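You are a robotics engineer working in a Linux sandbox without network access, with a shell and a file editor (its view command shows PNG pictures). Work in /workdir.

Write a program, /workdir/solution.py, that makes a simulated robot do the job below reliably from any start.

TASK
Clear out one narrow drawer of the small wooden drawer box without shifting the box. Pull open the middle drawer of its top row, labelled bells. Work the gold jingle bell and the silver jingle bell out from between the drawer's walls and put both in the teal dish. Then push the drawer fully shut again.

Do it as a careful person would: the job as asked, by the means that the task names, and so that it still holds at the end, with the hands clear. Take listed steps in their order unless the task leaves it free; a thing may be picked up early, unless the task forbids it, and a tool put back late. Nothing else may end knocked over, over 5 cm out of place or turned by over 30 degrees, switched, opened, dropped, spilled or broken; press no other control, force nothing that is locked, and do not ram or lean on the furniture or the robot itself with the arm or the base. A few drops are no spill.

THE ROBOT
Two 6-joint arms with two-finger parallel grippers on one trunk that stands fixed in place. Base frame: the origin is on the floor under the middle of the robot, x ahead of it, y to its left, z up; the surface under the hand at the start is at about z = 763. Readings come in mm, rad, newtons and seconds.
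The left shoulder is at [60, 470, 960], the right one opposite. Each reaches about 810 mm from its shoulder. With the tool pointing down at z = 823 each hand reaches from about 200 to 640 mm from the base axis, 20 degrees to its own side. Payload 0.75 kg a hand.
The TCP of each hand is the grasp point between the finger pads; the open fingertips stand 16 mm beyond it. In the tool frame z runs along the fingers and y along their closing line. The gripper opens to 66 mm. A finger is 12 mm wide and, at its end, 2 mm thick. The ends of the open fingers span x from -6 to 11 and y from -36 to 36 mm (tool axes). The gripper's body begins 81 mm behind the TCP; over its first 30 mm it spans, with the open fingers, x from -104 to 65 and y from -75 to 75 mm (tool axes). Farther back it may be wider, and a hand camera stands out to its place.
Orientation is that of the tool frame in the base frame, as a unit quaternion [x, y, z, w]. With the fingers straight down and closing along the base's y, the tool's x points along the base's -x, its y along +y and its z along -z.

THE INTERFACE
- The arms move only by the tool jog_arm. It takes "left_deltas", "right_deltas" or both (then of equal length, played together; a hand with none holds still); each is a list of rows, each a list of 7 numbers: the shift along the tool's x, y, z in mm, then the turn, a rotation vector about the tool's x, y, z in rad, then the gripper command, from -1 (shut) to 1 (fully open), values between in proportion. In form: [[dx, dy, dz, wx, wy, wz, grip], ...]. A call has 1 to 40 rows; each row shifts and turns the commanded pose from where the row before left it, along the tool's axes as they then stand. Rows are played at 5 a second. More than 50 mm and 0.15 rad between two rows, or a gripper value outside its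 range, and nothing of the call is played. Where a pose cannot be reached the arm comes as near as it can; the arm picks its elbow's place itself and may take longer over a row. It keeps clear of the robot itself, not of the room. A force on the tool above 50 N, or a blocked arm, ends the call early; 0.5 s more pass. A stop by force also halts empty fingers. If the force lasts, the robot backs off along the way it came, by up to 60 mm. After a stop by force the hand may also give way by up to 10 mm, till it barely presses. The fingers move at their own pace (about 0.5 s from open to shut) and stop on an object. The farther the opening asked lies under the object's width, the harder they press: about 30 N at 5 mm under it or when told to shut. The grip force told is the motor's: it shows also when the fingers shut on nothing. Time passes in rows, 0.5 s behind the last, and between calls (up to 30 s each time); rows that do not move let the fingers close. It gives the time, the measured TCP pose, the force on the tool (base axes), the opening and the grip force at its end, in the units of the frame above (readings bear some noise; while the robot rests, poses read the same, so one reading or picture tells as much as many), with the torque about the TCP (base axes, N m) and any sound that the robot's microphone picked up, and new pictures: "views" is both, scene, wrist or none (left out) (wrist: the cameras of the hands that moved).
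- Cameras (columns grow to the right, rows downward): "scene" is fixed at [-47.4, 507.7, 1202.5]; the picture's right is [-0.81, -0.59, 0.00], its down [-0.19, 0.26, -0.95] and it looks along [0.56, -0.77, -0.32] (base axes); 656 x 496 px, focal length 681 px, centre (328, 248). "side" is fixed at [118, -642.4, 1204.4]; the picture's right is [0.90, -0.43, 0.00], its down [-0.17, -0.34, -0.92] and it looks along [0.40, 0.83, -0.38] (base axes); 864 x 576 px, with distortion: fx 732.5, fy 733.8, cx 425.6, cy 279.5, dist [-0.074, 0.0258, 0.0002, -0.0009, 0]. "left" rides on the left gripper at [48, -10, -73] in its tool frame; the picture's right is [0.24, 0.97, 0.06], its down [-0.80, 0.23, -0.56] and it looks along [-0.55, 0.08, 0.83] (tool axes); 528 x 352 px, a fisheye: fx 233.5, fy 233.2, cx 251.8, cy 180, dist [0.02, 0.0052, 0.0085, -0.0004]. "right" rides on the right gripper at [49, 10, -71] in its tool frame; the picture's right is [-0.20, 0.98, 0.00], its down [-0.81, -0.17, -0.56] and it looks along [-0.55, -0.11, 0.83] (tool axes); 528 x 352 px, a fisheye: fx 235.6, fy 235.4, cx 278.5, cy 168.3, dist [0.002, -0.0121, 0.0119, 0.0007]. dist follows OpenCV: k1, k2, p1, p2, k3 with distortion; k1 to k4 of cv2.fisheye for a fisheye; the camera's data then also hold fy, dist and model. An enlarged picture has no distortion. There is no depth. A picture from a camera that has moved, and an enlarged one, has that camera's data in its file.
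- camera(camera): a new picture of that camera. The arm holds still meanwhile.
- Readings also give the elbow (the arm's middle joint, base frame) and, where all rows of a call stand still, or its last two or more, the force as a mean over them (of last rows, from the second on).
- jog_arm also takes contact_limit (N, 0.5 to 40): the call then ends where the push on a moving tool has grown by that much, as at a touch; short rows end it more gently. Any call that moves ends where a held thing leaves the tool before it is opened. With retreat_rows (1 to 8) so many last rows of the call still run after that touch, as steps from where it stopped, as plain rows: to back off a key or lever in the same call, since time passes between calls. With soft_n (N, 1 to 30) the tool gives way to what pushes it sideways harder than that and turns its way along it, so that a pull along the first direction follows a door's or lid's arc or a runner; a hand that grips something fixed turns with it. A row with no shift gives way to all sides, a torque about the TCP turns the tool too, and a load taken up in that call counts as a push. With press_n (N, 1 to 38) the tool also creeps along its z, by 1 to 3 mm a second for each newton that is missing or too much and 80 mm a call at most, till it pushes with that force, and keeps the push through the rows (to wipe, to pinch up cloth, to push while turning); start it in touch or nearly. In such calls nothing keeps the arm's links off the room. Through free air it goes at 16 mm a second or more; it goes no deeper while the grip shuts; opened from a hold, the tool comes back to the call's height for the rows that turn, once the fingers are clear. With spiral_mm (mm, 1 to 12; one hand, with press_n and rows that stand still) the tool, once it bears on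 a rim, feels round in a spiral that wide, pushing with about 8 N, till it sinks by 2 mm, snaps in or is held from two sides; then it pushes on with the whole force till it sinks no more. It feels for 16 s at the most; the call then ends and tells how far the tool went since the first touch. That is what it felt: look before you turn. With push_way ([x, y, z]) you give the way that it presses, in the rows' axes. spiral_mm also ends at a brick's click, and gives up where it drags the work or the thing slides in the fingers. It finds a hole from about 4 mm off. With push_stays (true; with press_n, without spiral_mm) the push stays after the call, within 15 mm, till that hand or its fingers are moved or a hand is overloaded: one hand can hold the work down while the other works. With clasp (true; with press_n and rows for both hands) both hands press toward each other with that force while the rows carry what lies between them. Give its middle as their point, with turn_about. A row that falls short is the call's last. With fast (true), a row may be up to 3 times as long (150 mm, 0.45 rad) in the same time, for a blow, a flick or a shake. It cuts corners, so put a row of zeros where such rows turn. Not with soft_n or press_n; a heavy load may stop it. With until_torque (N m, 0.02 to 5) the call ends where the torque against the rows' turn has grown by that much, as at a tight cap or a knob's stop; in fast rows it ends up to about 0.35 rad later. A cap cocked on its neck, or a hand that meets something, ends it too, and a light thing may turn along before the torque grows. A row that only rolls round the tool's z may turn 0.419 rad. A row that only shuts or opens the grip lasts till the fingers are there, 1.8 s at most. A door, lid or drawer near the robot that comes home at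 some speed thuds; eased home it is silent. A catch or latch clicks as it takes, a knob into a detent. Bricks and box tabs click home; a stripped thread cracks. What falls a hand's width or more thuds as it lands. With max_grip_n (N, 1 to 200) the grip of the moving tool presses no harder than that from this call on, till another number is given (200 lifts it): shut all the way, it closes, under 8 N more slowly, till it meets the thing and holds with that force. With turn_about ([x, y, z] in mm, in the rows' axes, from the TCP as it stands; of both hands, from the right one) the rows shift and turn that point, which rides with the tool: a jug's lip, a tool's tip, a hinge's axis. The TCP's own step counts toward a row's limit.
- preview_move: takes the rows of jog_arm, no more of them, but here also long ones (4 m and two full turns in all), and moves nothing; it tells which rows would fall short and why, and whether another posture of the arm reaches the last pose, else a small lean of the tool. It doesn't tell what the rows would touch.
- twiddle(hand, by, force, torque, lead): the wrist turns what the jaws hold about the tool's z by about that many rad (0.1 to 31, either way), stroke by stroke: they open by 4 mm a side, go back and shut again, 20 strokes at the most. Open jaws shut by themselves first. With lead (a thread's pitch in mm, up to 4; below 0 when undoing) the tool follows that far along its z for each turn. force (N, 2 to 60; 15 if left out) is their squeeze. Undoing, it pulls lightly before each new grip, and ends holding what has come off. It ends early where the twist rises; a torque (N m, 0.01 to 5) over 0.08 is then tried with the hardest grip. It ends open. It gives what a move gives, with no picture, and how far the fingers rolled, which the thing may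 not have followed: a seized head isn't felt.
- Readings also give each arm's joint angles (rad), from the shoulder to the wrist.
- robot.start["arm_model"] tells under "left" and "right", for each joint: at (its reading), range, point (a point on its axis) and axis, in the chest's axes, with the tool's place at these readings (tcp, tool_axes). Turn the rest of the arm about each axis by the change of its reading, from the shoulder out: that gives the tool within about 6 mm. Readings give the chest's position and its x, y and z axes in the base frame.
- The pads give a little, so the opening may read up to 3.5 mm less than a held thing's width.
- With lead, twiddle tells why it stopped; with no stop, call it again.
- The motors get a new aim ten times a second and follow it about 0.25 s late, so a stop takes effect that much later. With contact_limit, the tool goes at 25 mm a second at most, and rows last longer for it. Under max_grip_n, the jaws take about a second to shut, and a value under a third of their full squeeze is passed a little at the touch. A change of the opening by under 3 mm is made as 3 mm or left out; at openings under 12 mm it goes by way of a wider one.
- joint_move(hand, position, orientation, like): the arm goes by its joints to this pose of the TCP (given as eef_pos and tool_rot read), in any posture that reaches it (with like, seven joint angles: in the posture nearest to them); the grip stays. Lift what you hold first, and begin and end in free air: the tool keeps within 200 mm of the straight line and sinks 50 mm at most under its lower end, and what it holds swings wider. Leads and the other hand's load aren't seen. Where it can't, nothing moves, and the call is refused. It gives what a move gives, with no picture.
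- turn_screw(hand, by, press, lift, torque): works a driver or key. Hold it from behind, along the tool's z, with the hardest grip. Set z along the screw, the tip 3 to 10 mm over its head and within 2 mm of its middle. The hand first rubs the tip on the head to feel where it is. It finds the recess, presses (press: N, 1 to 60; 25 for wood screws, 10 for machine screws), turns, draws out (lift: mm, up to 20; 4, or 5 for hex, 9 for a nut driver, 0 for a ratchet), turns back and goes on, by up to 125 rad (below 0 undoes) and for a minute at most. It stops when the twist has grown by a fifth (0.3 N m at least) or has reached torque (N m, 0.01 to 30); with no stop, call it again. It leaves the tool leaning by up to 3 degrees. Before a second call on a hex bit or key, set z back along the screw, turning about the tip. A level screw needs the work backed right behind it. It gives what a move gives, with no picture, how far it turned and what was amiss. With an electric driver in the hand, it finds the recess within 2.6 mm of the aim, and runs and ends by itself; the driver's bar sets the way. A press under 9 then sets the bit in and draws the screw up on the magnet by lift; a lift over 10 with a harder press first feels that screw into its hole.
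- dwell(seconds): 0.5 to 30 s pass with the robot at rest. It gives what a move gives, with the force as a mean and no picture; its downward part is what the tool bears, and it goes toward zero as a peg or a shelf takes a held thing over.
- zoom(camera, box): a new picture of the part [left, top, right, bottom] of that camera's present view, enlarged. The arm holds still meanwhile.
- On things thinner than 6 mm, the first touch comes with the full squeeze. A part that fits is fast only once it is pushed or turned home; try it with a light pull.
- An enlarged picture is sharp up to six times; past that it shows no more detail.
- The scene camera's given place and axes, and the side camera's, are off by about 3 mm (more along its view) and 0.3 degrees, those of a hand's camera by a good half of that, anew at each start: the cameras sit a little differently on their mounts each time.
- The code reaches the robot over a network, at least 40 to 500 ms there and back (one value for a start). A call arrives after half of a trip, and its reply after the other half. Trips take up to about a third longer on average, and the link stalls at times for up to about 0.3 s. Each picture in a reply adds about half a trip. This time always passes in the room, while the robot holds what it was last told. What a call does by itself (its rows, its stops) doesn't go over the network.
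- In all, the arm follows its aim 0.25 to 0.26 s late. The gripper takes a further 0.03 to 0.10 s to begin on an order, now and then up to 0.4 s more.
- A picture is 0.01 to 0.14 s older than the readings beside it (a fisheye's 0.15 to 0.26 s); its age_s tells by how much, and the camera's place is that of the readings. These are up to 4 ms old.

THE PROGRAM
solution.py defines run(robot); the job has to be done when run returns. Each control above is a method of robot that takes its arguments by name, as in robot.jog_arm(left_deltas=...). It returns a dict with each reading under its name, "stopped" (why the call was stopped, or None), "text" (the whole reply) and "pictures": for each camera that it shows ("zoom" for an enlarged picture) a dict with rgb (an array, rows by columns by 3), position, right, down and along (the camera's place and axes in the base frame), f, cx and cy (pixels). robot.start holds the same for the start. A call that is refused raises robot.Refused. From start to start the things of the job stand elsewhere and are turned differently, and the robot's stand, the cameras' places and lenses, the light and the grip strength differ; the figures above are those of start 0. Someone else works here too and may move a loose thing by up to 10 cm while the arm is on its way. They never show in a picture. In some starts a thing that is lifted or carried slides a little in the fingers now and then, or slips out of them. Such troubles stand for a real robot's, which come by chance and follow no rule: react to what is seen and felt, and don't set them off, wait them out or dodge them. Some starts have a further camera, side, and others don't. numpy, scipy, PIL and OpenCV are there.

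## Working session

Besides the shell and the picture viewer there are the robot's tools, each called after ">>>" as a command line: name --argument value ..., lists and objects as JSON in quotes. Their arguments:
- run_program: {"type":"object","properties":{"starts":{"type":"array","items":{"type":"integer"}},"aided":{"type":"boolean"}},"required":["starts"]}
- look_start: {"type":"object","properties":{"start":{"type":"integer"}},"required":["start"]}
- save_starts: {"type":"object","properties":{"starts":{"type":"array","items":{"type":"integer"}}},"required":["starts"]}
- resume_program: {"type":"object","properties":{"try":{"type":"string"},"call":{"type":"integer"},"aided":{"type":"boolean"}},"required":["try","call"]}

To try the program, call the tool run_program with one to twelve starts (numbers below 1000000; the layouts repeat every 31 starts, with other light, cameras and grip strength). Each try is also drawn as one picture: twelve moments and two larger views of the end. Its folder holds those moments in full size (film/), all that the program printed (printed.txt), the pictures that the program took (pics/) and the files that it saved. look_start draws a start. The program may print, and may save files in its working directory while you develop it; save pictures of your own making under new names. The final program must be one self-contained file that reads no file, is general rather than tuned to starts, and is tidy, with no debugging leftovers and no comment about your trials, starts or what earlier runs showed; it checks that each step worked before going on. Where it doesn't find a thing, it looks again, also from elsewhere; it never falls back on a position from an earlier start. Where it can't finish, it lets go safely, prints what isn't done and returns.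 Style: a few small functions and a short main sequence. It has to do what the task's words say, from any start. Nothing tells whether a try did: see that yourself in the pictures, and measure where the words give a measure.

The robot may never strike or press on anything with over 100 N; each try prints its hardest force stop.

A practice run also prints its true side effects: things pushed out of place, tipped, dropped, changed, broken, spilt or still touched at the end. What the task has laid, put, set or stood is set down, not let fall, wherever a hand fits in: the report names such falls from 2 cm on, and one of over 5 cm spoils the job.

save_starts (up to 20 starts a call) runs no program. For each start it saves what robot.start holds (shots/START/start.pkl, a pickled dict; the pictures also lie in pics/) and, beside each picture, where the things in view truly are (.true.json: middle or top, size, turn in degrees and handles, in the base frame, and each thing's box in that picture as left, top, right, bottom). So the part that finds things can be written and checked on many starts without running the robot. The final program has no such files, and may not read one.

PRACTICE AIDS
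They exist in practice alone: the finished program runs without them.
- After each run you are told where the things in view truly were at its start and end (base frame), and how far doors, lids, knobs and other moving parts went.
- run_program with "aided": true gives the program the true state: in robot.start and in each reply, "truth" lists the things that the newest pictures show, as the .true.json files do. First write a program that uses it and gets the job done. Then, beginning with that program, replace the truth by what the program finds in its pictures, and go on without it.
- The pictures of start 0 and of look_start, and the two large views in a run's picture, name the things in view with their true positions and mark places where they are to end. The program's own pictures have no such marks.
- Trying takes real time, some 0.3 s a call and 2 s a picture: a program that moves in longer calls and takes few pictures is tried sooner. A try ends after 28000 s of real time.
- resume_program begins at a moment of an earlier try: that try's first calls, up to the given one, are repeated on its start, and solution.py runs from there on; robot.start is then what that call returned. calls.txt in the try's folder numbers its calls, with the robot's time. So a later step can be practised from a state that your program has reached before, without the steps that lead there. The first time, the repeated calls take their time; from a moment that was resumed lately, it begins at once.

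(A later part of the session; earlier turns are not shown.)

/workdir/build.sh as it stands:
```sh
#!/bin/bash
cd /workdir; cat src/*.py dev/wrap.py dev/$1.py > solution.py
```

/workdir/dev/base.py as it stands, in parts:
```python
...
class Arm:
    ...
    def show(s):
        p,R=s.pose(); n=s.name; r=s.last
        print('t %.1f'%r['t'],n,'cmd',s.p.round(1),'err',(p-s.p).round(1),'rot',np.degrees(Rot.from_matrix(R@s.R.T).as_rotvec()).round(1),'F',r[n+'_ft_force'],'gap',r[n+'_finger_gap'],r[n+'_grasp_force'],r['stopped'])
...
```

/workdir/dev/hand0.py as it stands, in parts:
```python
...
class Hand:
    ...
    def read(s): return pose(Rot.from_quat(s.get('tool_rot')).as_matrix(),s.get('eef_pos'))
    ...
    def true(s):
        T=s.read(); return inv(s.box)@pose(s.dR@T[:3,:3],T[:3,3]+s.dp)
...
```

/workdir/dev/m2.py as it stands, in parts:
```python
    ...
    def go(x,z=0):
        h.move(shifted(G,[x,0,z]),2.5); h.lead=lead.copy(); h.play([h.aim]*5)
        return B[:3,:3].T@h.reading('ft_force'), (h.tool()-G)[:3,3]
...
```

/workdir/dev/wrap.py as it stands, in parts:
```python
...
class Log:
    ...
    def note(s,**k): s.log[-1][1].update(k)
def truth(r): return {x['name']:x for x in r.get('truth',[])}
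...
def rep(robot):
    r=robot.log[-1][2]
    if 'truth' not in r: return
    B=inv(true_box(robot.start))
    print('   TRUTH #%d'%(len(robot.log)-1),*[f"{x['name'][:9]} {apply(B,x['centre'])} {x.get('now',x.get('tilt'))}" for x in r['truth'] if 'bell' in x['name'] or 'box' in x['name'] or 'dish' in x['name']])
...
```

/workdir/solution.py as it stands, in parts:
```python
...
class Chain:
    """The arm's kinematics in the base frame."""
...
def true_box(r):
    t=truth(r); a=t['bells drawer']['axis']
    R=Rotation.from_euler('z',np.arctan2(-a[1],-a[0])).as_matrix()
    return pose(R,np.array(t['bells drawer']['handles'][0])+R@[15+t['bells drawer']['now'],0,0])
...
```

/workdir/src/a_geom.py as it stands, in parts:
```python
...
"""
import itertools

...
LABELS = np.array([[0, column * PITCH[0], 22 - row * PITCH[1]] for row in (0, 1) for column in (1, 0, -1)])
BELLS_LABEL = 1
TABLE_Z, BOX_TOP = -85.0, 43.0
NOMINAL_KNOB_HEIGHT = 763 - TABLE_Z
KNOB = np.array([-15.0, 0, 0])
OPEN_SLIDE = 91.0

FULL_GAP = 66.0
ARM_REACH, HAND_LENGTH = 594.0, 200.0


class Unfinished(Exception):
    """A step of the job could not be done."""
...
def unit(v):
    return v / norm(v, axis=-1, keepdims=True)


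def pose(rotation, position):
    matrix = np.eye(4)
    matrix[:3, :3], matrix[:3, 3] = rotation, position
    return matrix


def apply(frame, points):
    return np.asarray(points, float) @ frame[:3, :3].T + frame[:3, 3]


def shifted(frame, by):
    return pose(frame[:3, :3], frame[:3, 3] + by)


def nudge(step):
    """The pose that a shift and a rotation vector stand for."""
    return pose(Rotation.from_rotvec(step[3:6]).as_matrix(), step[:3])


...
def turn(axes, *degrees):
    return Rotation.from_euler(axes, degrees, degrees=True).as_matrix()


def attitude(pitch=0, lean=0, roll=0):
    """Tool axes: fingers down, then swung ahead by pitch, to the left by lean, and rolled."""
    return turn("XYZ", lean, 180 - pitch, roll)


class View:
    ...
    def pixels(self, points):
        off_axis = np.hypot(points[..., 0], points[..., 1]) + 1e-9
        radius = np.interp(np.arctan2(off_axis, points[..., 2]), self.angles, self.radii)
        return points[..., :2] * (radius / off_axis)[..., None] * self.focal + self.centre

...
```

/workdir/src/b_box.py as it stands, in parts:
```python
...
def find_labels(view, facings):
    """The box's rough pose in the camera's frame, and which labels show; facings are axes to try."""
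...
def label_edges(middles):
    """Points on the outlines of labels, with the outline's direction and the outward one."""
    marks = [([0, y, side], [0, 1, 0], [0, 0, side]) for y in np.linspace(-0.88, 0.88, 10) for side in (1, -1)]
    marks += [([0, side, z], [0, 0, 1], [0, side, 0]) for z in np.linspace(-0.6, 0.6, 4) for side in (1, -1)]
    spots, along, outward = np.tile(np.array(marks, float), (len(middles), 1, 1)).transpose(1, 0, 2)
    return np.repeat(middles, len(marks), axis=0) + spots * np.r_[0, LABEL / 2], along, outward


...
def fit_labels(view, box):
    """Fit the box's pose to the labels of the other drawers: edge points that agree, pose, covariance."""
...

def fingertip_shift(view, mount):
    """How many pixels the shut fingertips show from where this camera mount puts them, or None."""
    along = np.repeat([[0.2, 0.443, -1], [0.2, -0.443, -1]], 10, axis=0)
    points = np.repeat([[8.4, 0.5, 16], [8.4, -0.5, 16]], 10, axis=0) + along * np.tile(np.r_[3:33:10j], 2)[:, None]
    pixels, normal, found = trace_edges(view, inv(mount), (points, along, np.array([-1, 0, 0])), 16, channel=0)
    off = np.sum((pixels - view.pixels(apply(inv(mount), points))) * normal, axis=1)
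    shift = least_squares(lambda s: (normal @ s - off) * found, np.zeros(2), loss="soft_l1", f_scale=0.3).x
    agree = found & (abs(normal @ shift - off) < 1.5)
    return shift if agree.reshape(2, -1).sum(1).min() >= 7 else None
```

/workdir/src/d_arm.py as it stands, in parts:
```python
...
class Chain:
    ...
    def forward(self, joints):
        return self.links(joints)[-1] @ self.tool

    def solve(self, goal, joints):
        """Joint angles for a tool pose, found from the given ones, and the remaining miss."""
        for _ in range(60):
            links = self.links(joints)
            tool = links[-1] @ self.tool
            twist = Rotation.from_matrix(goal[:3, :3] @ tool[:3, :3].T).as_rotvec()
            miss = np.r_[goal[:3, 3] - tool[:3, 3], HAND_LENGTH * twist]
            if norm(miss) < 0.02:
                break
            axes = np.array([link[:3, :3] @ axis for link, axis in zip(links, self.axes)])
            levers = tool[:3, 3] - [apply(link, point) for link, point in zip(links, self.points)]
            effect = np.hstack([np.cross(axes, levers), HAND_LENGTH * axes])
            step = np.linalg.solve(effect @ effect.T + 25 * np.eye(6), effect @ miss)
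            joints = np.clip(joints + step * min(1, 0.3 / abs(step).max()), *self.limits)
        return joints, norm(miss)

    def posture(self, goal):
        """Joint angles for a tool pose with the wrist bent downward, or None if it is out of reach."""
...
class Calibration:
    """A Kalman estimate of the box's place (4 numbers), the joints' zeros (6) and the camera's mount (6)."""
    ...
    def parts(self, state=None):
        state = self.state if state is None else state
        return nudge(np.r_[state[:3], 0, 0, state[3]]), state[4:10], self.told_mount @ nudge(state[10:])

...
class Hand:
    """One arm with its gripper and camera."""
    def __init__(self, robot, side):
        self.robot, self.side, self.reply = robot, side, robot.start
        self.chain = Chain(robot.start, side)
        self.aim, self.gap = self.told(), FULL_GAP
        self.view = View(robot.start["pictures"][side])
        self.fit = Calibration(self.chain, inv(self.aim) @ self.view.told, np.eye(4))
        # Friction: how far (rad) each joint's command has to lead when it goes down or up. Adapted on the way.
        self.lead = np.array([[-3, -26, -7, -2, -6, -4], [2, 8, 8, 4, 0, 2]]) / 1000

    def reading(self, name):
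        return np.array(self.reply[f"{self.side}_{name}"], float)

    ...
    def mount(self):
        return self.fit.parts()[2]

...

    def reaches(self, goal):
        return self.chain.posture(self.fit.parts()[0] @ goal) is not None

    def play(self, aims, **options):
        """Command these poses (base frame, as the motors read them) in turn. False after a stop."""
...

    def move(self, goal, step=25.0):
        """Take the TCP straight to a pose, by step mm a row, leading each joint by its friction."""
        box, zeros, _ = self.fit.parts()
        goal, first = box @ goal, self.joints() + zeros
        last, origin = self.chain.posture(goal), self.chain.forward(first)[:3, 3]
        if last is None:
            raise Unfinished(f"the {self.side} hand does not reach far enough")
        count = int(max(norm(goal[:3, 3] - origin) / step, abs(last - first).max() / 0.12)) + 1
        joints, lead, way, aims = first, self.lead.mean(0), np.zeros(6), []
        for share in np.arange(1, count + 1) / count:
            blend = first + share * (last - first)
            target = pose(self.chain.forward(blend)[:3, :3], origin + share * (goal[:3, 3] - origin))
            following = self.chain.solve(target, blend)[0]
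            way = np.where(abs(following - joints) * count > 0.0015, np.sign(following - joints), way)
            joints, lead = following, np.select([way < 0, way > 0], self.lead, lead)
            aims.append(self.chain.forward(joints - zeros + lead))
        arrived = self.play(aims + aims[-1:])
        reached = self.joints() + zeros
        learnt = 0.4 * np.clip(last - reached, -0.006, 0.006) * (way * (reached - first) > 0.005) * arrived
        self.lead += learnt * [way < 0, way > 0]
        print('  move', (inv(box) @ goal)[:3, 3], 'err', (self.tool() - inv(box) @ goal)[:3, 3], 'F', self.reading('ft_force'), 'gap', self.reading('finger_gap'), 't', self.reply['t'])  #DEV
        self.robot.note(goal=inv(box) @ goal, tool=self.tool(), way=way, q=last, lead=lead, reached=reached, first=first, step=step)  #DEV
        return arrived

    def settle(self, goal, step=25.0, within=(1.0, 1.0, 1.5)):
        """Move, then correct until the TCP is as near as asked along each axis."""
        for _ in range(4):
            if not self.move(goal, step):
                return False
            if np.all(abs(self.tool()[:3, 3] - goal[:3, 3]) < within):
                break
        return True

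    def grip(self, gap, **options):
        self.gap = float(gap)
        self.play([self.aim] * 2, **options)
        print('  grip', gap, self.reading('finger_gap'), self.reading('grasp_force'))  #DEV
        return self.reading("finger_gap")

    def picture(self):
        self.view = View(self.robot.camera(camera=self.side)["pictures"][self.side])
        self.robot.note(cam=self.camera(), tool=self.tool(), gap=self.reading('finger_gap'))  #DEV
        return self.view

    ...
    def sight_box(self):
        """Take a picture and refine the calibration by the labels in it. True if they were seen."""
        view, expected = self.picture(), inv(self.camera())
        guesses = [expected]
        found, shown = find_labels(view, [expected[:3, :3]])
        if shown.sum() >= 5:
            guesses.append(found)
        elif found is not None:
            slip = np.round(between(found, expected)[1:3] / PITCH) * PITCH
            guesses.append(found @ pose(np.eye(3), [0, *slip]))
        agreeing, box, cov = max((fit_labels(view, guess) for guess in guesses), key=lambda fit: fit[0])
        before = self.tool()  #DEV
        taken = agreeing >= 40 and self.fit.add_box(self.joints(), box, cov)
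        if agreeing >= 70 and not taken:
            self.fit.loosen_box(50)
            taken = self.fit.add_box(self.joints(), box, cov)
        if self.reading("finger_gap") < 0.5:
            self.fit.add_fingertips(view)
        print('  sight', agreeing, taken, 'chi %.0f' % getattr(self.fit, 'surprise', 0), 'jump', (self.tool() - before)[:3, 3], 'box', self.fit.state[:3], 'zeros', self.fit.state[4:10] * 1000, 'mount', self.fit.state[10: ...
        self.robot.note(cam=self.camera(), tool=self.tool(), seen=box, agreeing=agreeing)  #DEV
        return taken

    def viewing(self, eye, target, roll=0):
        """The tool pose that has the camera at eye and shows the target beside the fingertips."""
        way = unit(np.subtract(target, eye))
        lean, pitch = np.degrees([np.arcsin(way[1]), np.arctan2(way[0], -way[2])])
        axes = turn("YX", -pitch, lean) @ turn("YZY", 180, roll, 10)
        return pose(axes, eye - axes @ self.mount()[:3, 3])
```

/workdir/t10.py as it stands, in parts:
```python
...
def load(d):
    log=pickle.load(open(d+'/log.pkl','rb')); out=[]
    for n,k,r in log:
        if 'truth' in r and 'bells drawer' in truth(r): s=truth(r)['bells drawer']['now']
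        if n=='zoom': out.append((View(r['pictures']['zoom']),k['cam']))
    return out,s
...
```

View /workdir/v/a.png

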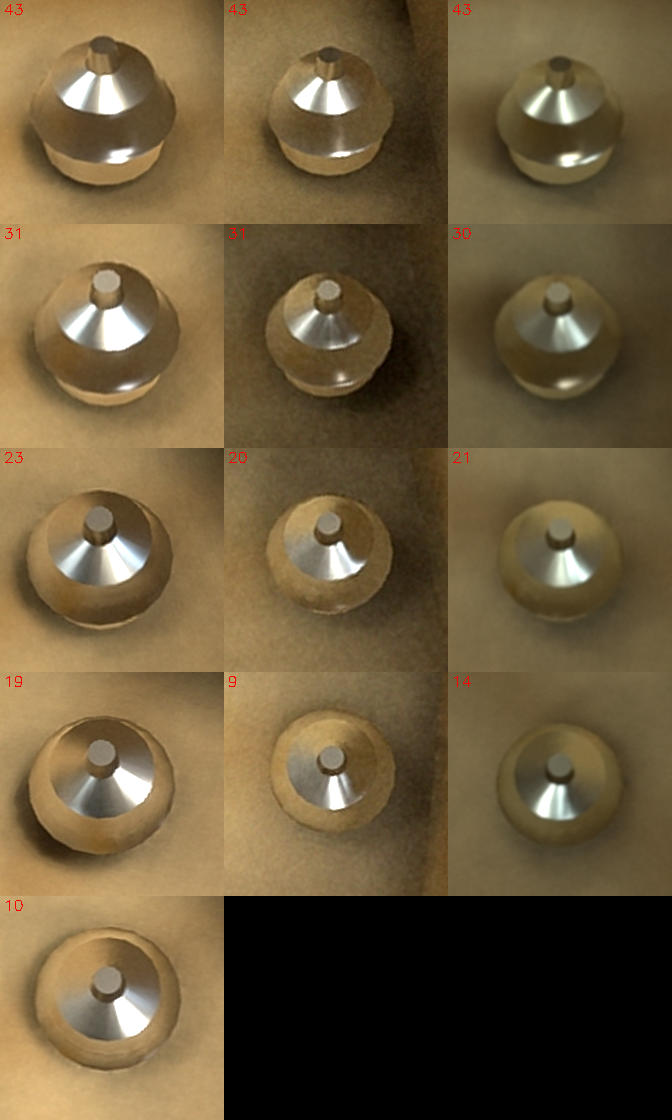

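```bash
cd /workdir && cat > src/e_plan.py <<'EOF'
# ---------------------------------------------------------------- finding room for the hand

def grid(*axes):
    return np.stack(np.meshgrid(*axes, indexing="ij"), axis=-1).reshape(-1, len(axes))


def hand_outline(gap):
    """Points on the fingers' edges and, with a margin, round the gripper's body and cameras (tool frame)."""
    fingers = [[x, side * (gap / 2 + y), 16 - back] for back in range(0, 72, 4) for side in (1, -1)
               for x in (-2 - 0.39 * back, 8.4 + 0.3 * back) for y in (0, min(1.5 + 0.43 * back, 27))]
    body = grid([-35, 0, 35], np.r_[-85:85:9j], [-65, -90, -115])
    cameras = grid([30, 68], [-30, 0, 30], [-53, -90]), grid([-110, -70, 35], [-40, 0, 40], [-95, -135, -175])
    return np.vstack([fingers, body, *cameras])


def box_clearance(points, slide):
    """How far points lie outside the box, its knobs and the walls of the drawer that is out by slide."""
    side, front = DRAWER_HALF_WIDTH, -slide
    blocks = [([-0.5, -143, -200], [136, 143, BOX_TOP]), ([-20, -102, -200], [0, 102, -52]),
              ([-20, side, -10], [0, 102, 10]), ([-20, -102, -10], [0, -side, 10]),
              ([front, side, -20], [0, side + 8, WALL_TOP]), ([front, -side - 8, -20], [0, -side, WALL_TOP]),
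              ([front - 5, -side - 4, -20], [front + FRONT_THICKNESS, side + 4, FRONT_TOP]),
              ([front - 22, -10, -10], [front, 10, 10]), ([front, -side, -25], [0, side, -20])]
    return np.min([np.maximum(low - points, points - high).max(-1) for low, high in np.float32(blocks)], axis=0)
EOF
sed -i 's/^OPEN_SLIDE = 91.0/OPEN_SLIDE = 92.0\nDRAWER_HALF_WIDTH, FRONT_THICKNESS = 40.4, 4.0\nFLOOR_Z, WALL_TOP, FRONT_TOP = -15.0, 30.0, 35.0/' src/a_geom.py
./build.sh m2
cat > t12.py <<'EOF'
import pickle,sys,json,glob,time
from solution import *
def layout(s):
    d=pickle.load(open(f'shots/{s}/start.pkl','rb')); th={}
    for f in glob.glob(f'shots/{s}/pics/*.true.json'):
        for t in json.load(open(f))['things']: th[t['name']]=t
    d['truth']=list(th.values()); return d,true_box(d),th
if __name__=='__main__':
    A=grid(np.r_[-30:46:5],np.r_[-45:46:5],np.r_[-180:180:15])
    R=Rotation.from_euler('XYZ',np.c_[A[:,1],180-A[:,0],A[:,2]],degrees=True).as_matrix()
    k=abs(R[:,2,1])<0.3; R=R[k]; A=A[k]; print(len(R))
    gap=25; P=hand_outline(gap)
    bells=[(x,y) for x in (22,30,45,62) for y in (-28,-15,0,15,28)]
    C=[];T=[];D=[]
    for x,y in bells:
        c=np.array([x-92,y,-7.3]); W=(P-[3.2,0,10.5])@R.transpose(0,2,1)+c
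        up=np.maximum(FLOOR_Z+1.0-W[:,:8,2].min(1),0); W[...,2]+=up[:,None]
        C.append(box_clearance(W.astype(np.float32),92).min(1)); T.append(c+R@[-3.2,0,-10.5-200]+up[:,None]*[0,0,1]); D.append(up)
    C,T,D=map(np.array,(C,T,D))
    print(bells)
    for s in range(31):
        d,B,th=layout(s); out=[]
        for side in (('left','right') if B[1,3]>0 else ('right','left')):
            sh=apply(inv(B),Chain(d,side).shoulder)
            ok=(norm(T-sh,axis=2)<ARM_REACH)&(D<2.5)
            out.append(np.where(ok,C,-9).max(1))
        print('%2d'%s,B[:2,3].round(),' '.join('%2.0f'%v for v in out[0]),' | ',' '.join('%2.0f'%v for v in np.max(out,0)))
EOF
python3 t12.py
```

```text
3338
[(22, -28), (22, -15), (22, 0), (22, 15), (22, 28), (30, -28), (30, -15), (30, 0), (30, 15), (30, 28), (45, -28), (45, -15), (45, 0), (45, 15), (45, 28), (62, -28), (62, -15), (62, 0), (62, 15), (62, 28)]
 0 [533.  25.] -3 -2 -2 -3 -3 -3  3  1 -3 -3  2  5  4  1 -2  1  2  3  4 -3  |  -3 -2 -2 -3 -3 -3  3  1 -3 -3  2  5  4  1 -2  1  2  3  4 -1
 1 [545. 140.] -3  1  4  1 -3 -0  3  6  3 -0  3  5  6  5  3  1  4  6  4  1  |  -3  1  4  1 -3 -0  3  6  3 -0  3  5  6  5  3  1  4  6  4  1
 2 [485.  44.] -3  1  4 -1 -3 -0  3  6  3 -2  3  5  6  5  1  1  4  6  4  1  |  -3  1  4 -1 -3 -0  3  6  3 -2  3  5  6  5  2  1  4  6  4  1
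 3 [513.  -9.] -3 -3 -1 -2 -3 -3 -3  1  3 -3 -2  1  4  5  2 -3  4  3  2  1  |  -3 -3 -1 -2 -3 -3 -0  1  3 -3  2  2  4  5  2  1  4  3  2  1
 4 [540. -28.] -3 -3 -2 -3 -3 -3 -3  1  3 -3 -2  1  4  2  2 -3  4  3  1  1  |  -3 -3 -2 -3 -3 -3 -3  1  3 -3 -2  1  4  2  2 -1  4  3  1  1
 5 [481. -80.] -3  1  4  1 -3 -0  3  6  3 -0  3  5  6  5  3  1  4  6  4  1  |  -3  1  4  1 -3 -0  3  6  3 -0  3  5  6  5  3  1  4  6  4  1
 6 [467. -64.] -3  1  4  1 -3 -0  3  6  3 -0  3  5  6  5  3  1  4  6  4  1  |  -3  1  4  1 -3 -0  3  6  3 -0  3  5  6  5  3  1  4  6  4  1
 7 [530.  27.] -3 -2 -1 -3 -3 -3  3  1 -3 -3  2  5  4  1 -2  1  2  6  4 -3  |  -3 -2 -1 -3 -3 -3  3  1 -3 -3  2  5  4  1 -2  1  2  6  4 -1
 8 [456. -51.] -3  1  4  1 -3 -0  3  6  3 -0  3  5  6  5  3  1  4  6  4  1  |  -3  1  4  1 -3 -0  3  6  3 -0  3  5  6  5  3  1  4  6  4  1
 9 [453.  34.] -3  1  4  1 -3 -0  3  6  3 -0  3  5  6  5  3  1  4  6  4  1  |  -3  1  4  1 -3 -0  3  6  3 -0  3  5  6  5  3  1  4  6  4  1
10 [454. -58.] -3  1  4  1 -3 -0  3  6  3 -0  3  5  6  5  3  1  4  6  4  1  |  -3  1  4  1 -3 -0  3  6  3 -0  3  5  6  5  3  1  4  6  4  1
11 [570. -61.] -3 -3 -2 -3 -3 -3 -3  1  3 -3 -2  1  4  2  2 -3  4  3  1  1  |  -3 -3 -2 -3 -3 -3 -3  1  3 -3 -2  1  4  2  2 -3  4  3  1  1
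12 [542.   9.] -3 -3 -3 -3 -3 -3 -3 -1 -3 -3  2  2  2 -1 -2  0  1  2 -0 -3  |  -3 -3 -3 -3 -3 -3 -3 -1 -3 -3  2  2  2 -0 -2  0  1  2  0 -1
13 [492.  26.] -3  1  2 -2 -3 -0  3  5  1 -3  3  5  6  5 -1  1  4  6  4 -0  |  -3  1  2 -2 -3 -0  3  5  3 -3  3  5  6  5  2  1  4  6  4  1
14 [474.  25.] -3  1  4 -1 -3 -0  3  6  2 -2  3  5  6  5  1  1  4  6  4  1  |  -3  1  4 -1 -3 -0  3  6  3 -2  3  5  6  5  2  1  4  6  4  1
15 [499.  21.] -3  1  2 -2 -3 -0  3  2  1 -3  3  5  6  5 -2  1  4  6  4 -2  |  -3  1  2 -2 -3 -0  3  2  1 -3  3  5  6  5  2  1  4  6  4  1
16 [492.   1.] -3  1 -1 -3 -3 -1  3  2 -0 -3  3  5  5  3 -2  1  4  6  4 -2  |  -3  1 -1 -2 -3 -1  3  2  3 -1  3  5  5  5  3  1  4  6  4  1
17 [492. 787.] -3  1  4  1 -3 -0  3  6  3 -0  3  5  6  5  3  1  4  6  4  1  |  -3  1  4  1 -3 -0  3  6  3 -0  3  5  6  5  3  1  4  6  4  1
18 [524.  62.] -3  1  2 -1 -3 -0  3  6  1 -3  3  5  6  5  0  1  4  6  4 -0  |  -3  1  2 -1 -3 -0  3  6  1 -3  3  5  6  5  0  1  4  6  4 -0
19 [506.  69.] -3  1  4  1 -3 -0  3  6  3 -2  3  5  6  5  1  1  4  6  4  1  |  -3  1  4  1 -3 -0  3  6  3 -2  3  5  6  5  1  1  4  6  4  1
20 [429.  72.] -3  1  4  1 -3 -0  3  6  3 -0  3  5  6  5  3  1  4  6  4  1  |  -3  1  4  1 -3 -0  3  6  3 -0  3  5  6  5  3  1  4  6  4  1
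21 [564.  45.] -3 -3 -2 -3 -3 -3  0  1 -3 -3  2  2  4 -0 -2  1  1  3  4 -3  |  -3 -3 -2 -3 -3 -3  0  1 -3 -3  2  2  4 -0 -2  1  1  3  4 -3
22 [486.  26.] -3  1  2 -1 -3 -0  3  6  1 -3  3  5  6  5  0  1  4  6  4 -0  |  -3  1  2 -1 -3 -0  3  6  3 -3  3  5  6  5  2  1  4  6  4  1
23 [538.  72.] -3  1  2 -1 -3 -0  3  6  1 -3  3  5  6  5  0  1  4  6  4 -0  |  -3  1  2 -1 -3 -0  3  6  1 -3  3  5  6  5  0  1  4  6  4 -0
24 [485. -40.] -3 -1  4  1 -3 -2  2  6  3 -0  1  5  6  5  3 -0  4  6  4  1  |  -3 -1  4  1 -3 -2  2  6  3 -0  2  5  6  5  3  1  4  6  4  1
25 [545.  -8.] -3 -3 -3 -3 -3 -3 -3 -1 -3 -3 -2 -2  1  2  1 -3 -0  2  1  0  |  -3 -3 -3 -3 -3 -3 -3 -1 -3 -3 -2 -0  1  2  1 -1  0  2  1  0
26 [575. -15.] -3 -3 -3 -3 -4 -3 -3 -3 -3 -3 -2 -3 -1 -3 -3 -3 -3 -0  0 -1  |  -3 -3 -3 -3 -3 -3 -3 -3 -3 -3 -2 -3 -1 -3 -3 -3  0 -0  0 -1
27 [466.  42.] -3  1  4  1 -3 -0  3  6  3 -0  3  5  6  5  3  1  4  6  4  1  |  -3  1  4  1 -3 -0  3  6  3 -0  3  5  6  5  3  1  4  6  4  1
28 [441.  48.] -3  1  4  1 -3 -0  3  6  3 -0  3  5  6  5  3  1  4  6  4  1  |  -3  1  4  1 -3 -0  3  6  3 -0  3  5  6  5  3  1  4  6  4  1
29 [580.  80.] -3 -2 -2 -3 -3 -3  3  2 -1 -3  2  5  5  1 -2  1  4  6  4 -3  |  -3 -2 -2 -3 -3 -3  3  2 -1 -3  2  5  5  1 -2  1  4  6  4 -3
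30 [533.  -1.] -3 -3 -3 -3 -3 -3 -3 -1 -3 -3 -2 -1  2  2  2 -3 -0  2  1  0  |  -3 -3 -3 -3 -3 -3 -3 -1 -3 -3  2  2  2  2  2 -0  1  2  1  0
```

```bash
cd /workdir && python3 - <<'EOF'
import re
s=open('src/d_arm.py').read()
s=s.replace('''    def solve(self, goal, joints):
        """Joint angles for a tool pose, found from the given ones, and the remaining miss."""
        for _ in range(60):
            links = self.links(joints)
            tool = links[-1] @ self.tool
''','''    def effect(self, joints):
        """The tool's pose, and how each joint shifts and turns it (turns scaled by the hand's length)."""
        links = self.links(joints)
        tool = links[-1] @ self.tool
        axes = np.array([link[:3, :3] @ axis for link, axis in zip(links, self.axes)])
        levers = tool[:3, 3] - [apply(link, point) for link, point in zip(links, self.points)]
        return tool, np.hstack([np.cross(axes, levers), HAND_LENGTH * axes])

    def solve(self, goal, joints):
        """Joint angles for a tool pose, found from the given ones, and the remaining miss."""
        for _ in range(60):
            tool, effect = self.effect(joints)
''')
s=s.replace('''            axes = np.array([link[:3, :3] @ axis for link, axis in zip(links, self.axes)])
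            levers = tool[:3, 3] - [apply(link, point) for link, point in zip(links, self.points)]
            effect = np.hstack([np.cross(axes, levers), HAND_LENGTH * axes])
            step =''','''            step =''')
a=s.index('    def move(self'); b=s.index('    def settle(')
s=s[:a]+'''    def move(self, goal, step=25.0, push=None):
        """Take the TCP straight to a pose, by step mm a row, leading each joint by its friction.

        In touch with something, push is the force (N) that the tool is to end with.
        """
        box, zeros, _ = self.fit.parts()
        goal, first = box @ goal, self.joints() + zeros
        last, origin = self.chain.posture(goal), self.chain.forward(first)[:3, 3]
        if last is None:
            raise Unfinished(f"the {self.side} hand does not reach far enough")
        force = np.zeros(3) if push is None else box[:3, :3] @ push
        before, self.strain = self.strain, self.chain.effect(last)[1][:, :3] @ force / JOINT_STIFFNESS
        count = 1 + int(max(norm(goal[:3, 3] - origin) / step, abs(last - first).max() / 0.12,
                            abs(self.strain - before).max() / 0.012))
        joints, lead, way, aims = first, self.lead.mean(0), np.zeros(6), []
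        for share in np.arange(1, count + 1) / count:
            blend = first + share * (last - first)
            target = pose(self.chain.forward(blend)[:3, :3], origin + share * (goal[:3, 3] - origin))
            following = self.chain.solve(target, blend)[0]
            way = np.where(abs(following - joints) * count > 0.0015, np.sign(following - joints), way)
            joints, lead = following, np.select([way < 0, way > 0], self.lead, lead)
            aims.append(self.chain.forward(joints - zeros + lead + before + share * (self.strain - before)))
        arrived = self.play(aims + aims[-1:])
        reached = self.joints() + zeros
        if arrived and push is None:
            learnt = 0.4 * np.clip(last - reached, -0.006, 0.006) * (way * (reached - first) > 0.005)
            self.lead += learnt * [way < 0, way > 0]
        print('  move', self.side[0], (inv(box) @ goal)[:3, 3], 'err', (self.tool() - inv(box) @ goal)[:3, 3], 'F', self.reading('ft_force'), 'gap', self.reading('finger_gap'), 't', self.reply['t'], '#', len(self.robot.log) - 1)  #DEV
        self.robot.note(goal=inv(box) @ goal, tool=self.tool(), way=way, q=last, lead=lead, reached=reached, first=first, step=step)  #DEV
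        return arrived

'''+s[b:]
s=s.replace('''[2, 8, 8, 4, 0, 2]]) / 1000
''','''[2, 8, 8, 4, 0, 2]]) / 1000
        self.strain = np.zeros(6)
''')
s=s.replace('''        self.chain = Chain(robot.start, side)
''','''        self.chain, self.outward = Chain(robot.start, side), 1 if side == "left" else -1
''')
s=s.replace('''"""Take a picture and refine the calibration by the labels in it. True if they were seen."""''','''"""Take a picture and refine the calibration by it. Gives the box's pose in the camera's frame, or None."""''')
s=s.replace('''agreeing=agreeing)  #DEV
        return taken''','''agreeing=agreeing)  #DEV
        return box if taken else None''')
open('src/d_arm.py','w').write(s)
s=open('src/a_geom.py').read()
s=s.replace('''ARM_REACH, HAND_LENGTH = 594.0, 200.0
''','''ARM_REACH, HAND_LENGTH = 594.0, 200.0
JOINT_STIFFNESS = np.array([70e3, 155e3, 160e3, 20e3, 40e3, 20e3])
''')
open('src/a_geom.py','w').write(s)
s=open('src/b_box.py').read()
s=s.replace('''def fingertip_shift(''','''def label_slide(view, box):
    """How far the drawer is out, going by its label; None if the label does not show."""
    slides = np.arange(-4, 100, 0.1)
    points, _, outward = label_edges(LABELS[[BELLS_LABEL]])
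    inner, outer = (view.sample(apply(box, points + side * outward - slides[:, None, None] * [1, 0, 0]))[..., 2]
                    for side in (-1.2, 1.2))
    contrast = np.mean((inner - outer) / (np.median(inner, axis=1).max() + 1), axis=1)
    weight = np.clip(contrast - 0.8 * contrast.max(), 0, None) * (abs(slides - slides[contrast.argmax()]) < 3)
    print('  label contrast %.2f' % contrast.max(), 'slide %.1f' % (weight @ slides / weight.sum()))  #DEV
    return weight @ slides / weight.sum() if contrast.max() > 0.12 else None


def fingertip_shift(''')
open('src/b_box.py','w').write(s)
s=open('src/a_geom.py').read()
s=s.rstrip('\n')+'''

    def sample(self, points):
        """The colours at a two-dimensional array of points; black outside the picture."""
        return cv2.remap(self.rgb, self.pixels(points).astype(np.float32), None, cv2.INTER_LINEAR)


'''
open('src/a_geom.py','w').write(s)
EOF
echo -e "\n" >> src/e_plan.py
cat > t13.py <<'EOF'
from t12 import *
# helper reach and view reach
for s in range(31):
    d,B,th=layout(s); out=[]
    side='right' if B[1,3]>0 else 'left'; sg=1 if side=='left' else -1
    sh=apply(inv(B),Chain(d,side).shoulder)
    for spot in ([45,sg*100,43],[65,sg*90,43]):
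        w=unit((sh-spot)*[1,1,0]); t=np.radians(np.arange(0,70))
        ok=norm(spot+216*(np.sin(t)[:,None]*w+np.cos(t)[:,None]*[0,0,1])-sh,axis=1)<590
        out.append(ok.argmax() if ok.any() else None)
    dish=apply(inv(B),th['sorting dish']['centre'])
    for sd in ('left','right'):
        sh=apply(inv(B),Chain(d,sd).shoulder); w=unit((sh-dish)*[1,1,0])
        ok=norm(dish+210*(np.sin(t)[:,None]*w+np.cos(t)[:,None]*[0,0,1])-sh,axis=1)<594
        out.append(ok.argmax() if ok.any() else None)
    print(s,B[:2,3].round(),'helper',side,*out[:2],'dish',dish,*out[2:])
EOF
./build.sh m2; python3 t13.py
```

```text
0 [533.  25.] helper right 22 28 dish [-114.3 -141.1  -73. ] 28 0
1 [545. 140.] helper right 44 52 dish [-114.8 -121.   -71. ] 0 6
2 [485.  44.] helper right 17 22 dish [-122. -159.  -72.] 23 0
3 [513.  -9.] helper left 15 21 dish [-127.4 -116.6  -71. ] 22 0
4 [540. -28.] helper left 23 29 dish [-123.8 -187.9  -72. ] 65 0
5 [481. -80.] helper left 23 28 dish [-107.2 -184.3  -72. ] None 0
6 [467. -64.] helper left 17 23 dish [-121.1 -115.   -72. ] 29 0
7 [530.  27.] helper right 20 26 dish [-124.  -136.3  -72. ] 22 0
8 [456. -51.] helper left 12 18 dish [-137.  -193.3  -72. ] 47 0
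9 [453.  34.] helper right 8 13 dish [ -95.9 -112.4  -71. ] 11 0
10 [454. -58.] helper left 13 19 dish [-133.5 -133.2  -72. ] 29 0
11 [570. -61.] helper left 37 44 dish [-127.6 -124.2  -71. ] 48 0
12 [542.   9.] helper right 22 28 dish [-126.7 -190.7  -72. ] 49 0
13 [492.  26.] helper right 15 21 dish [-134.8 -155.9  -72. ] 26 0
14 [474.  25.] helper right 9 14 dish [ -99. -126.  -71.] 17 0
15 [499.  21.] helper right 13 19 dish [-130.1 -111.9  -71. ] 14 0
16 [492.   1.] helper right 7 13 dish [-124.  -142.6  -71. ] 23 0
17 [492. 787.] helper right None None dish [-105.3 -179.1  -72. ] 0 None
18 [524.  62.] helper right 26 32 dish [-113.4 -143.   -72. ] 17 0
19 [506.  69.] helper right 24 30 dish [-132.8 -117.4  -71. ] 6 0
20 [429.  72.] helper right 11 16 dish [ -87.1 -128.3  -71. ] 4 0
21 [564.  45.] helper right 29 35 dish [-112.4 -113.   -72. ] 18 0
22 [486.  26.] helper right 11 17 dish [-102.3 -133.8  -71. ] 19 0
23 [538.  72.] helper right 29 35 dish [-129.  -149.3  -72. ] 15 0
24 [485. -40.] helper left 17 22 dish [-131.6 -163.9  -72. ] 35 0
25 [545.  -8.] helper left 19 25 dish [-126.2 -156.6  -72. ] 46 0
26 [575. -15.] helper left 30 36 dish [-102.8 -166.6  -71. ] 55 0
27 [466.  42.] helper right 11 17 dish [ -97.8 -189.4  -71. ] 29 0
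28 [441.  48.] helper right 7 12 dish [ -71.7 -126.6  -71. ] 10 0
29 [580.  80.] helper right 38 44 dish [-117.6 -190.5  -71. ] 26 0
30 [533.  -1.] helper left 16 22 dish [-123.6 -140.7  -73. ] 36 0
```

```bash
cd /workdir && python3 - <<'EOF'
s=open('src/d_arm.py').read()
a=s.index('    def viewing(')
s=s[:a]+'''    def face(self, eye, target, roll=0):
        """Take the camera to eye, with the target showing beside the fingertips. False if out of reach."""
        way = unit(np.subtract(target, eye))
        lean, pitch = np.degrees([np.arcsin(way[1]), np.arctan2(way[0], -way[2])])
        axes = turn("YX", -pitch, lean) @ turn("YZY", 180, roll * self.outward, 10)
        goal = pose(axes, eye - axes @ self.mount()[:3, 3])
        return self.reaches(goal) and self.move(goal)

    def own_side(self, x, y, z):
        """A place whose y counts toward this hand's side."""
        return np.array([x, y * self.outward, z], float)

    def park(self):
        self.move(inv(self.fit.parts()[0]) @ pose(attitude(), self.own_side(280, 420, 1050)))


'''
s=s.replace('''    def reaches(self, goal):''','''    def shoulder(self):
        return apply(inv(self.fit.parts()[0]), self.chain.shoulder)

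    def reaches(self, goal):''')
open('src/d_arm.py','w').write(s)
s=open('src/a_geom.py').read()
s=s.replace('''def nudge(step):''','''def backed(tool, mm):
    return shifted(tool, -mm * tool[:3, 2])


def holding(axes, point, place):
    """The tool pose with these axes that has a point of the tool at a place."""
    return pose(axes, place - axes @ point)


def nudge(step):''')
s=s.replace('OPEN_SLIDE = 92.0','FULL_SLIDE = 95.0')
s=s.replace('FULL_GAP = 66.0\n','FULL_GAP = 66.0\nFINGERTIP = np.array([3.2, 0, 16])\n')
open('src/a_geom.py','w').write(s)
EOF
cat > src/f_drawer.py <<'EOF'
# ---------------------------------------------------------------- the box and its drawer

def find_box(left, right):
    """Look along the table until the box shows. Gives its rough pose in the base frame."""
    for x, y, hand in itertools.product((500, 620), (40, 280, 520, 760), (left, right)):
        if hand.face(hand.own_side(x - 260, y + 30, KNOB_HEIGHT + 170), hand.own_side(x, y, KNOB_HEIGHT)):
            view, camera = hand.picture(), hand.camera()
            hand.park()
            box, shown = find_labels(view, [camera[:3, :3].T @ turn("XYZ", 0, 0, yaw) for yaw in (0, -20, 20)])
            if shown.sum() >= 5:
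                agreeing, box, _ = fit_labels(view, box)
                print('  find', agreeing, (camera @ box)[:3, 3])  #DEV
                if agreeing >= 50:
                    return camera @ box
    raise Unfinished("the drawer box is nowhere to be seen")


def survey(hand, box):
    """Calibrate a hand on the box's labels, seen from several sides. False if too few sides showed."""
    hand.fit, hand.gap, sightings = Calibration(hand.chain, hand.fit.told_mount, box), 0.0, 0
    for *eye, roll in ((-220, 70, 150, 0), (-160, 150, 120, 0), (-210, 60, 70, 30), (-200, 0, 70, 0),
                       (-180, -60, 130, -30), (-140, 20, 180, -50), (-170, 90, 130, -40)):
        sightings += hand.face(hand.own_side(*eye), [0, 0, -8], roll) and hand.sight_box() is not None
    hand.park()
    return sightings >= 3


@contextmanager
def box_steadied(helper):
    """Meanwhile the helping hand, if there is one, presses lightly on the box's top. Gives whether it does."""
    if helper is not None:
        spot = helper.own_side(45, 100, BOX_TOP)
        ahead = spot - helper.shoulder()
        heading = turn("XYZ", 0, 0, np.degrees(np.arctan2(ahead[1], ahead[0])))
        for touch in (holding(heading @ attitude(tilt), FINGERTIP, spot) for tilt in (30, 40, 50)):
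            if helper.reaches(shifted(touch, [0, 0, 30])):
                helper.gap = 0.0
                helper.move(backed(touch, 80))
                helper.move(shifted(touch, [0, 0, 12]), 12)
                helper.move(shifted(touch, [0, 0, 1]), 4)
                helper.move(touch, push=[0, 0, -STEADYING_PUSH])
                try:
                    yield abs(helper.tool()[2, 3] - touch[2, 3]) < 8
                finally:
                    helper.move(helper.tool(), push=[0, 0, 0])
                    helper.move(shifted(touch, [0, 0, 20]), 5)
                    helper.move(backed(touch, 80))
                    helper.park()
                return
    yield False


def measure_slide(hand, expected):
    """Look how far the drawer is out."""
    for x, y, z in ((-130, 10, 150), (-170, 40, 170), (-230, 0, 130)):
        if hand.face(hand.own_side(x - expected, y, z), [-expected / 2, 0, 0]):
            box = hand.sight_box()
            if box is not None and (slide := label_slide(hand.view, box)) is not None:
                return slide
    raise Unfinished("the drawer's label does not show")


def knob_grasp(slide):
    return holding(attitude(50), FINGERTIP - [0, 0, 8], KNOB - [slide, 0, 0])


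def work_knob(hand, slide, to, steadied):
    """Take the knob, run the drawer from one slide to another and let go.

    With no hand on the box, bearing down on the knob gives the box its hold on the table.
    """
    hand.gap, grasp = 36.0, knob_grasp(slide)
    hand.move(shifted(grasp, [-45, 0, 15]))
    hand.settle(shifted(grasp, [-15, 0, 3]), 8)
    hand.sight_box()
    hand.settle(grasp, 4, (1.5, 0.5, 1.5))
    if 6 < hand.grip(0) < 19:
        push, way = [0, 0, 0 if steadied else -BEARING_PUSH], np.sign(to - slide)
        almost = knob_grasp(to - way * min(15, abs(to - slide)))
        hand.move(hand.tool(), push=push)
        rep(hand.robot)  #DEV
        if hand.move(almost, 4, push):
            rep(hand.robot)  #DEV
            lag = np.clip(hand.tool()[0, 3] - almost[0, 3], -6, 6)
            hand.move(knob_grasp(to + lag), 1, push)
        rep(hand.robot)  #DEV
        hand.move(hand.tool(), push=[0, 0, 0])
    hand.grip(36)
    hand.move(shifted(hand.tool(), [-25, 0, 10]), 8)
    hand.move(shifted(hand.tool(), [0, 0, 90]))
    rep(hand.robot)  #DEV


EOF
sed -i 's/^import itertools/import itertools\nfrom contextlib import contextmanager/; s/NOMINAL_KNOB_HEIGHT/KNOB_HEIGHT/; s/^FULL_GAP = 66.0/STEADYING_PUSH, BEARING_PUSH = 15.0, 8.0\nFULL_GAP = 66.0/' src/a_geom.py
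cat > dev/m3.py <<'EOF'
def now(robot): return truth(robot.log[-1][2])['bells drawer']['now']
def main(robot):
    left,right=Hand(robot,'left'),Hand(robot,'right')
    left.park(); right.park()
    box=find_box(left,right)
    hands=sorted((h for h in (left,right) if survey(h,box)),key=lambda h:norm(h.shoulder()))
    h=hands[0]; helper=hands[1] if len(hands)>1 else None
    s=measure_slide(h,0); rep(robot)
    with box_steadied(helper) as st:
        rep(robot)
        work_knob(h,s,62,st)
    s=measure_slide(h,62); rep(robot)
    h.gap=0
    for roll,d in ((0,26),(0,44),(-30,44),(-45,26),(-45,44),(-60,44),(-90,26),(-90,44),(-135,26),(-135,44),(-180,26),(-180,44)):
        R=attitude(0,0,roll*h.outward); s=now(robot)
        ext=max((R@[x,y,0])[0]*-1 for x in (-2-.39*d,8.4+.3*d) for y in (1.5+.43*d,-1.5-.43*d))
        x=-s+4+ext+3; G=pose(R,[x,0,35-d+16])
        if not h.reaches(shifted(G,[0,0,60])): print('## unreachable',roll); continue
        h.move(pose(R,[x,0,70])); h.sight_box(); h.settle(G,8)
        for i in range(12):
            G=shifted(G,[-1.5,0,0]); h.move(G,1)
            if now(robot)>s+0.8: break
        T=h.tool(); s2=now(robot); e=apply(inv(T),[-s2+4,T[1,3],35])
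        print('## roll',roll,'d %.1f'%(16-e[2]),'model %.1f'%ext,'measured %.1f'%np.hypot(*e[:2]),'slide',s,s2); rep(robot)
        h.move(shifted(G,[3,0,0]),3); h.move(pose(R,[x,0,70]),10)
EOF
./build.sh m3
```

```text
(no output)
```

>>> run_program --starts '[20,8]' --aided true

```text
start 20: the program ran to its end; ended at 363 s after 206 calls; force stops 0; side effects: none; picture: runs/009_start20/film.png
truly, at the start (base frame, mm): bells drawer middle [487.0, 76.0, 837.0], slid to 0.0 (shut 0.0, open 95.0); sorting dish middle [351.0, -62.0, 766.0], turned -73.0 degrees; small drawer box middle [497.0, 76.0, 816.0], turned -86.0 degrees; twine drawer middle [493.0, -17.0, 837.0], slid to 0.0 (shut 0.0, open 95.0); buttons drawer middle [481.0, 169.0, 837.0], slid to 0.0 (shut 0.0, open 95.0); spare drawer middle [493.0, -17.0, 776.0], slid to 0.0 (shut 0.0, open 95.0); foam drawer middle [481.0, 169.0, 776.0], slid to 0.0 (shut 0.0, open 95.0); gems drawer middle [487.0, 76.0, 776.0], slid to 0.0 (shut 0.0, open 95.0); ink pad lid middle [640.0, -208.0, 765.0], turned -70.0 degrees; large enamel dot middle [471.0, 303.0, 755.0], turned -46.0 degrees; cocoa card middle [562.0, -368.0, 760.0], turned -85.0 degrees; enamel dot backing film middle [507.0, 298.0, 753.0], turned -46.0 degrees; blue pulpboard tag middle [429.0, 380.0, 753.0], turned -129.0 degrees; glass craft mat middle [635.0, -375.0, 756.0], turned -87.0 degrees; ink pad middle [693.0, -325.0, 767.0], turned -84.0 degrees; cream pulpboard tag middle [417.0, 467.0, 753.0], turned -134.0 degrees
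truly, at the end (base frame, mm): bells drawer middle [403.0, 70.0, 837.0], slid to 84.7 (shut 0.0, open 95.0); jingle bell middle [386.0, 91.0, 833.0], turned 93.0 degrees; sorting dish middle [351.0, -62.0, 766.0], turned -73.0 degrees; jingle bell middle [403.0, 55.0, 833.0], turned 116.0 degrees; small drawer box middle [497.0, 77.0, 816.0], turned -86.0 degrees; buttons drawer middle [481.0, 169.0, 837.0], slid to 0.0 (shut 0.0, open 95.0); twine drawer middle [493.0, -17.0, 837.0], slid to 0.0 (shut 0.0, open 95.0); gems drawer middle [487.0, 76.0, 776.0], slid to 0.0 (shut 0.0, open 95.0); foam drawer middle [481.0, 169.0, 776.0], slid to 0.0 (shut 0.0, open 95.0); spare drawer middle [493.0, -17.0, 776.0], slid to 0.0 (shut 0.0, open 95.0); large enamel dot middle [471.0, 303.0, 755.0], turned -46.0 degrees; enamel dot backing film middle [507.0, 298.0, 753.0], turned -46.0 degrees; stamp press lid middle [742.0, 65.0, 764.0], turned to -1.2 degrees (shut 0.0, open 186.0); hinged stamp press middle [745.0, 60.0, 761.0], turned -141.0 degrees; cocoa card middle [562.0, -368.0, 760.0], turned -85.0 degrees; clear stamp block middle [579.0, -514.0, 766.0], turned -86.0 degrees
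truly, parts that move: bells drawer slides from 0 (shut) to 95 (open) mm: 0 at the start, 0 to 84.7 on the way, 84.7 at the end; twine drawer slides from 0 (shut) to 95 (open) mm: 0 at the start, 0 to 0 on the way, 0 at the end; buttons drawer slides from 0 (shut) to 95 (open) mm: 0 at the start, 0 to 0 on the way, 0 at the end; spare drawer slides from 0 (shut) to 95 (open) mm: 0 at the start, 0 to 0 on the way, 0 at the end; foam drawer slides from 0 (shut) to 95 (open) mm: 0 at the start, 0 to 0 on the way, 0 at the end; gems drawer slides from 0 (shut) to 95 (open) mm: 0 at the start, 0 to 0 on the way, 0 at the end; pull tab slides from 0 (shut) to 12 (open) mm: 0 at the start, 0 to 0 on the way, 0 at the end; stamp press lid turns from 0 (shut) to 186 (open) degrees: -1.2 at the start, -1.2 to -1.2 on the way, -1.2 at the end

start 8: the program ran to its end; ended at 309 s after 190 calls; force stops 0; side effects: none; picture: runs/009_start8/film.png
truly, at the start (base frame, mm): bells drawer middle [514.0, -56.0, 836.0], slid to 0.0 (shut 0.0, open 95.0); sorting dish middle [304.0, -233.0, 764.0], turned -140.0 degrees; small drawer box middle [524.0, -57.0, 815.0], turned -95.0 degrees; buttons drawer middle [522.0, 37.0, 836.0], slid to 0.0 (shut 0.0, open 95.0); foam drawer middle [522.0, 37.0, 775.0], slid to 0.0 (shut 0.0, open 95.0); gems drawer middle [514.0, -56.0, 775.0], slid to 0.0 (shut 0.0, open 95.0); twine drawer middle [507.0, -149.0, 836.0], slid to 0.0 (shut 0.0, open 95.0); enamel dot backing film middle [533.0, 171.0, 752.0], turned -99.0 degrees; blue pulpboard tag middle [456.0, 283.0, 752.0], turned -135.0 degrees; spare drawer middle [507.0, -149.0, 775.0], slid to 0.0 (shut 0.0, open 95.0); cream pulpboard tag middle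 [550.0, 318.0, 752.0], turned -100.0 degrees; ink pad lid middle [596.0, -360.0, 764.0], turned -78.0 degrees; cocoa card middle [497.0, -508.0, 759.0], turned -93.0 degrees
truly, at the end (base frame, mm): bells drawer middle [430.0, -48.0, 836.0], slid to 82.8 (shut 0.0, open 95.0); jingle bell middle [411.0, -23.0, 831.0], turned 164.0 degrees; sorting dish middle [304.0, -233.0, 764.0], turned -140.0 degrees; jingle bell middle [414.0, -63.0, 831.0], turned 179.0 degrees; small drawer box middle [522.0, -55.0, 815.0], turned -94.0 degrees; twine spool middle [484.0, -128.0, 837.0], turned -94.0 degrees; buttons drawer middle [519.0, 39.0, 836.0], slid to 0.0 (shut 0.0, open 95.0); twine drawer middle [506.0, -147.0, 836.0], slid to 0.0 (shut 0.0, open 95.0); gems drawer middle [512.0, -54.0, 775.0], slid to 0.0 (shut 0.0, open 95.0); foam drawer middle [519.0, 39.0, 775.0], slid to 0.0 (shut 0.0, open 95.0); spare drawer middle [506.0, -147.0, 775.0], slid to 0.0 (shut 0.0, open 95.0); enamel dot backing film middle [533.0, 171.0, 752.0], turned -99.0 degrees; stamp press lid middle [728.0, -96.0, 763.0], turned to -1.2 degrees (shut 0.0, open 186.0); blue pulpboard tag middle [456.0, 283.0, 752.0], turned -135.0 degrees; hinged stamp press middle [734.0, -96.0, 760.0], turned -90.0 degrees; ink pad lid middle [596.0, -360.0, 764.0], turned -78.0 degrees
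truly, parts that move: bells drawer slides from 0 (shut) to 95 (open) mm: 0 at the start, 0 to 82.8 on the way, 82.8 at the end; buttons drawer slides from 0 (shut) to 95 (open) mm: 0 at the start, 0 to 0 on the way, 0 at the end; foam drawer slides from 0 (shut) to 95 (open) mm: 0 at the start, 0 to 0 on the way, 0 at the end; gems drawer slides from 0 (shut) to 95 (open) mm: 0 at the start, 0 to 0 on the way, 0 at the end; twine drawer slides from 0 (shut) to 95 (open) mm: 0 at the start, 0 to 0 on the way, 0 at the end; spare drawer slides from 0 (shut) to 95 (open) mm: 0 at the start, 0 to 0 on the way, 0 at the end; pull tab slides from 0 (shut) to 12 (open) mm: -0 at the start, -0 to -0 on the way, -0 at the end; stamp press lid turns from 0 (shut) to 186 (open) degrees: -1.2 at the start, -1.2 to -1.2 on the way, -1.2 at the end
```

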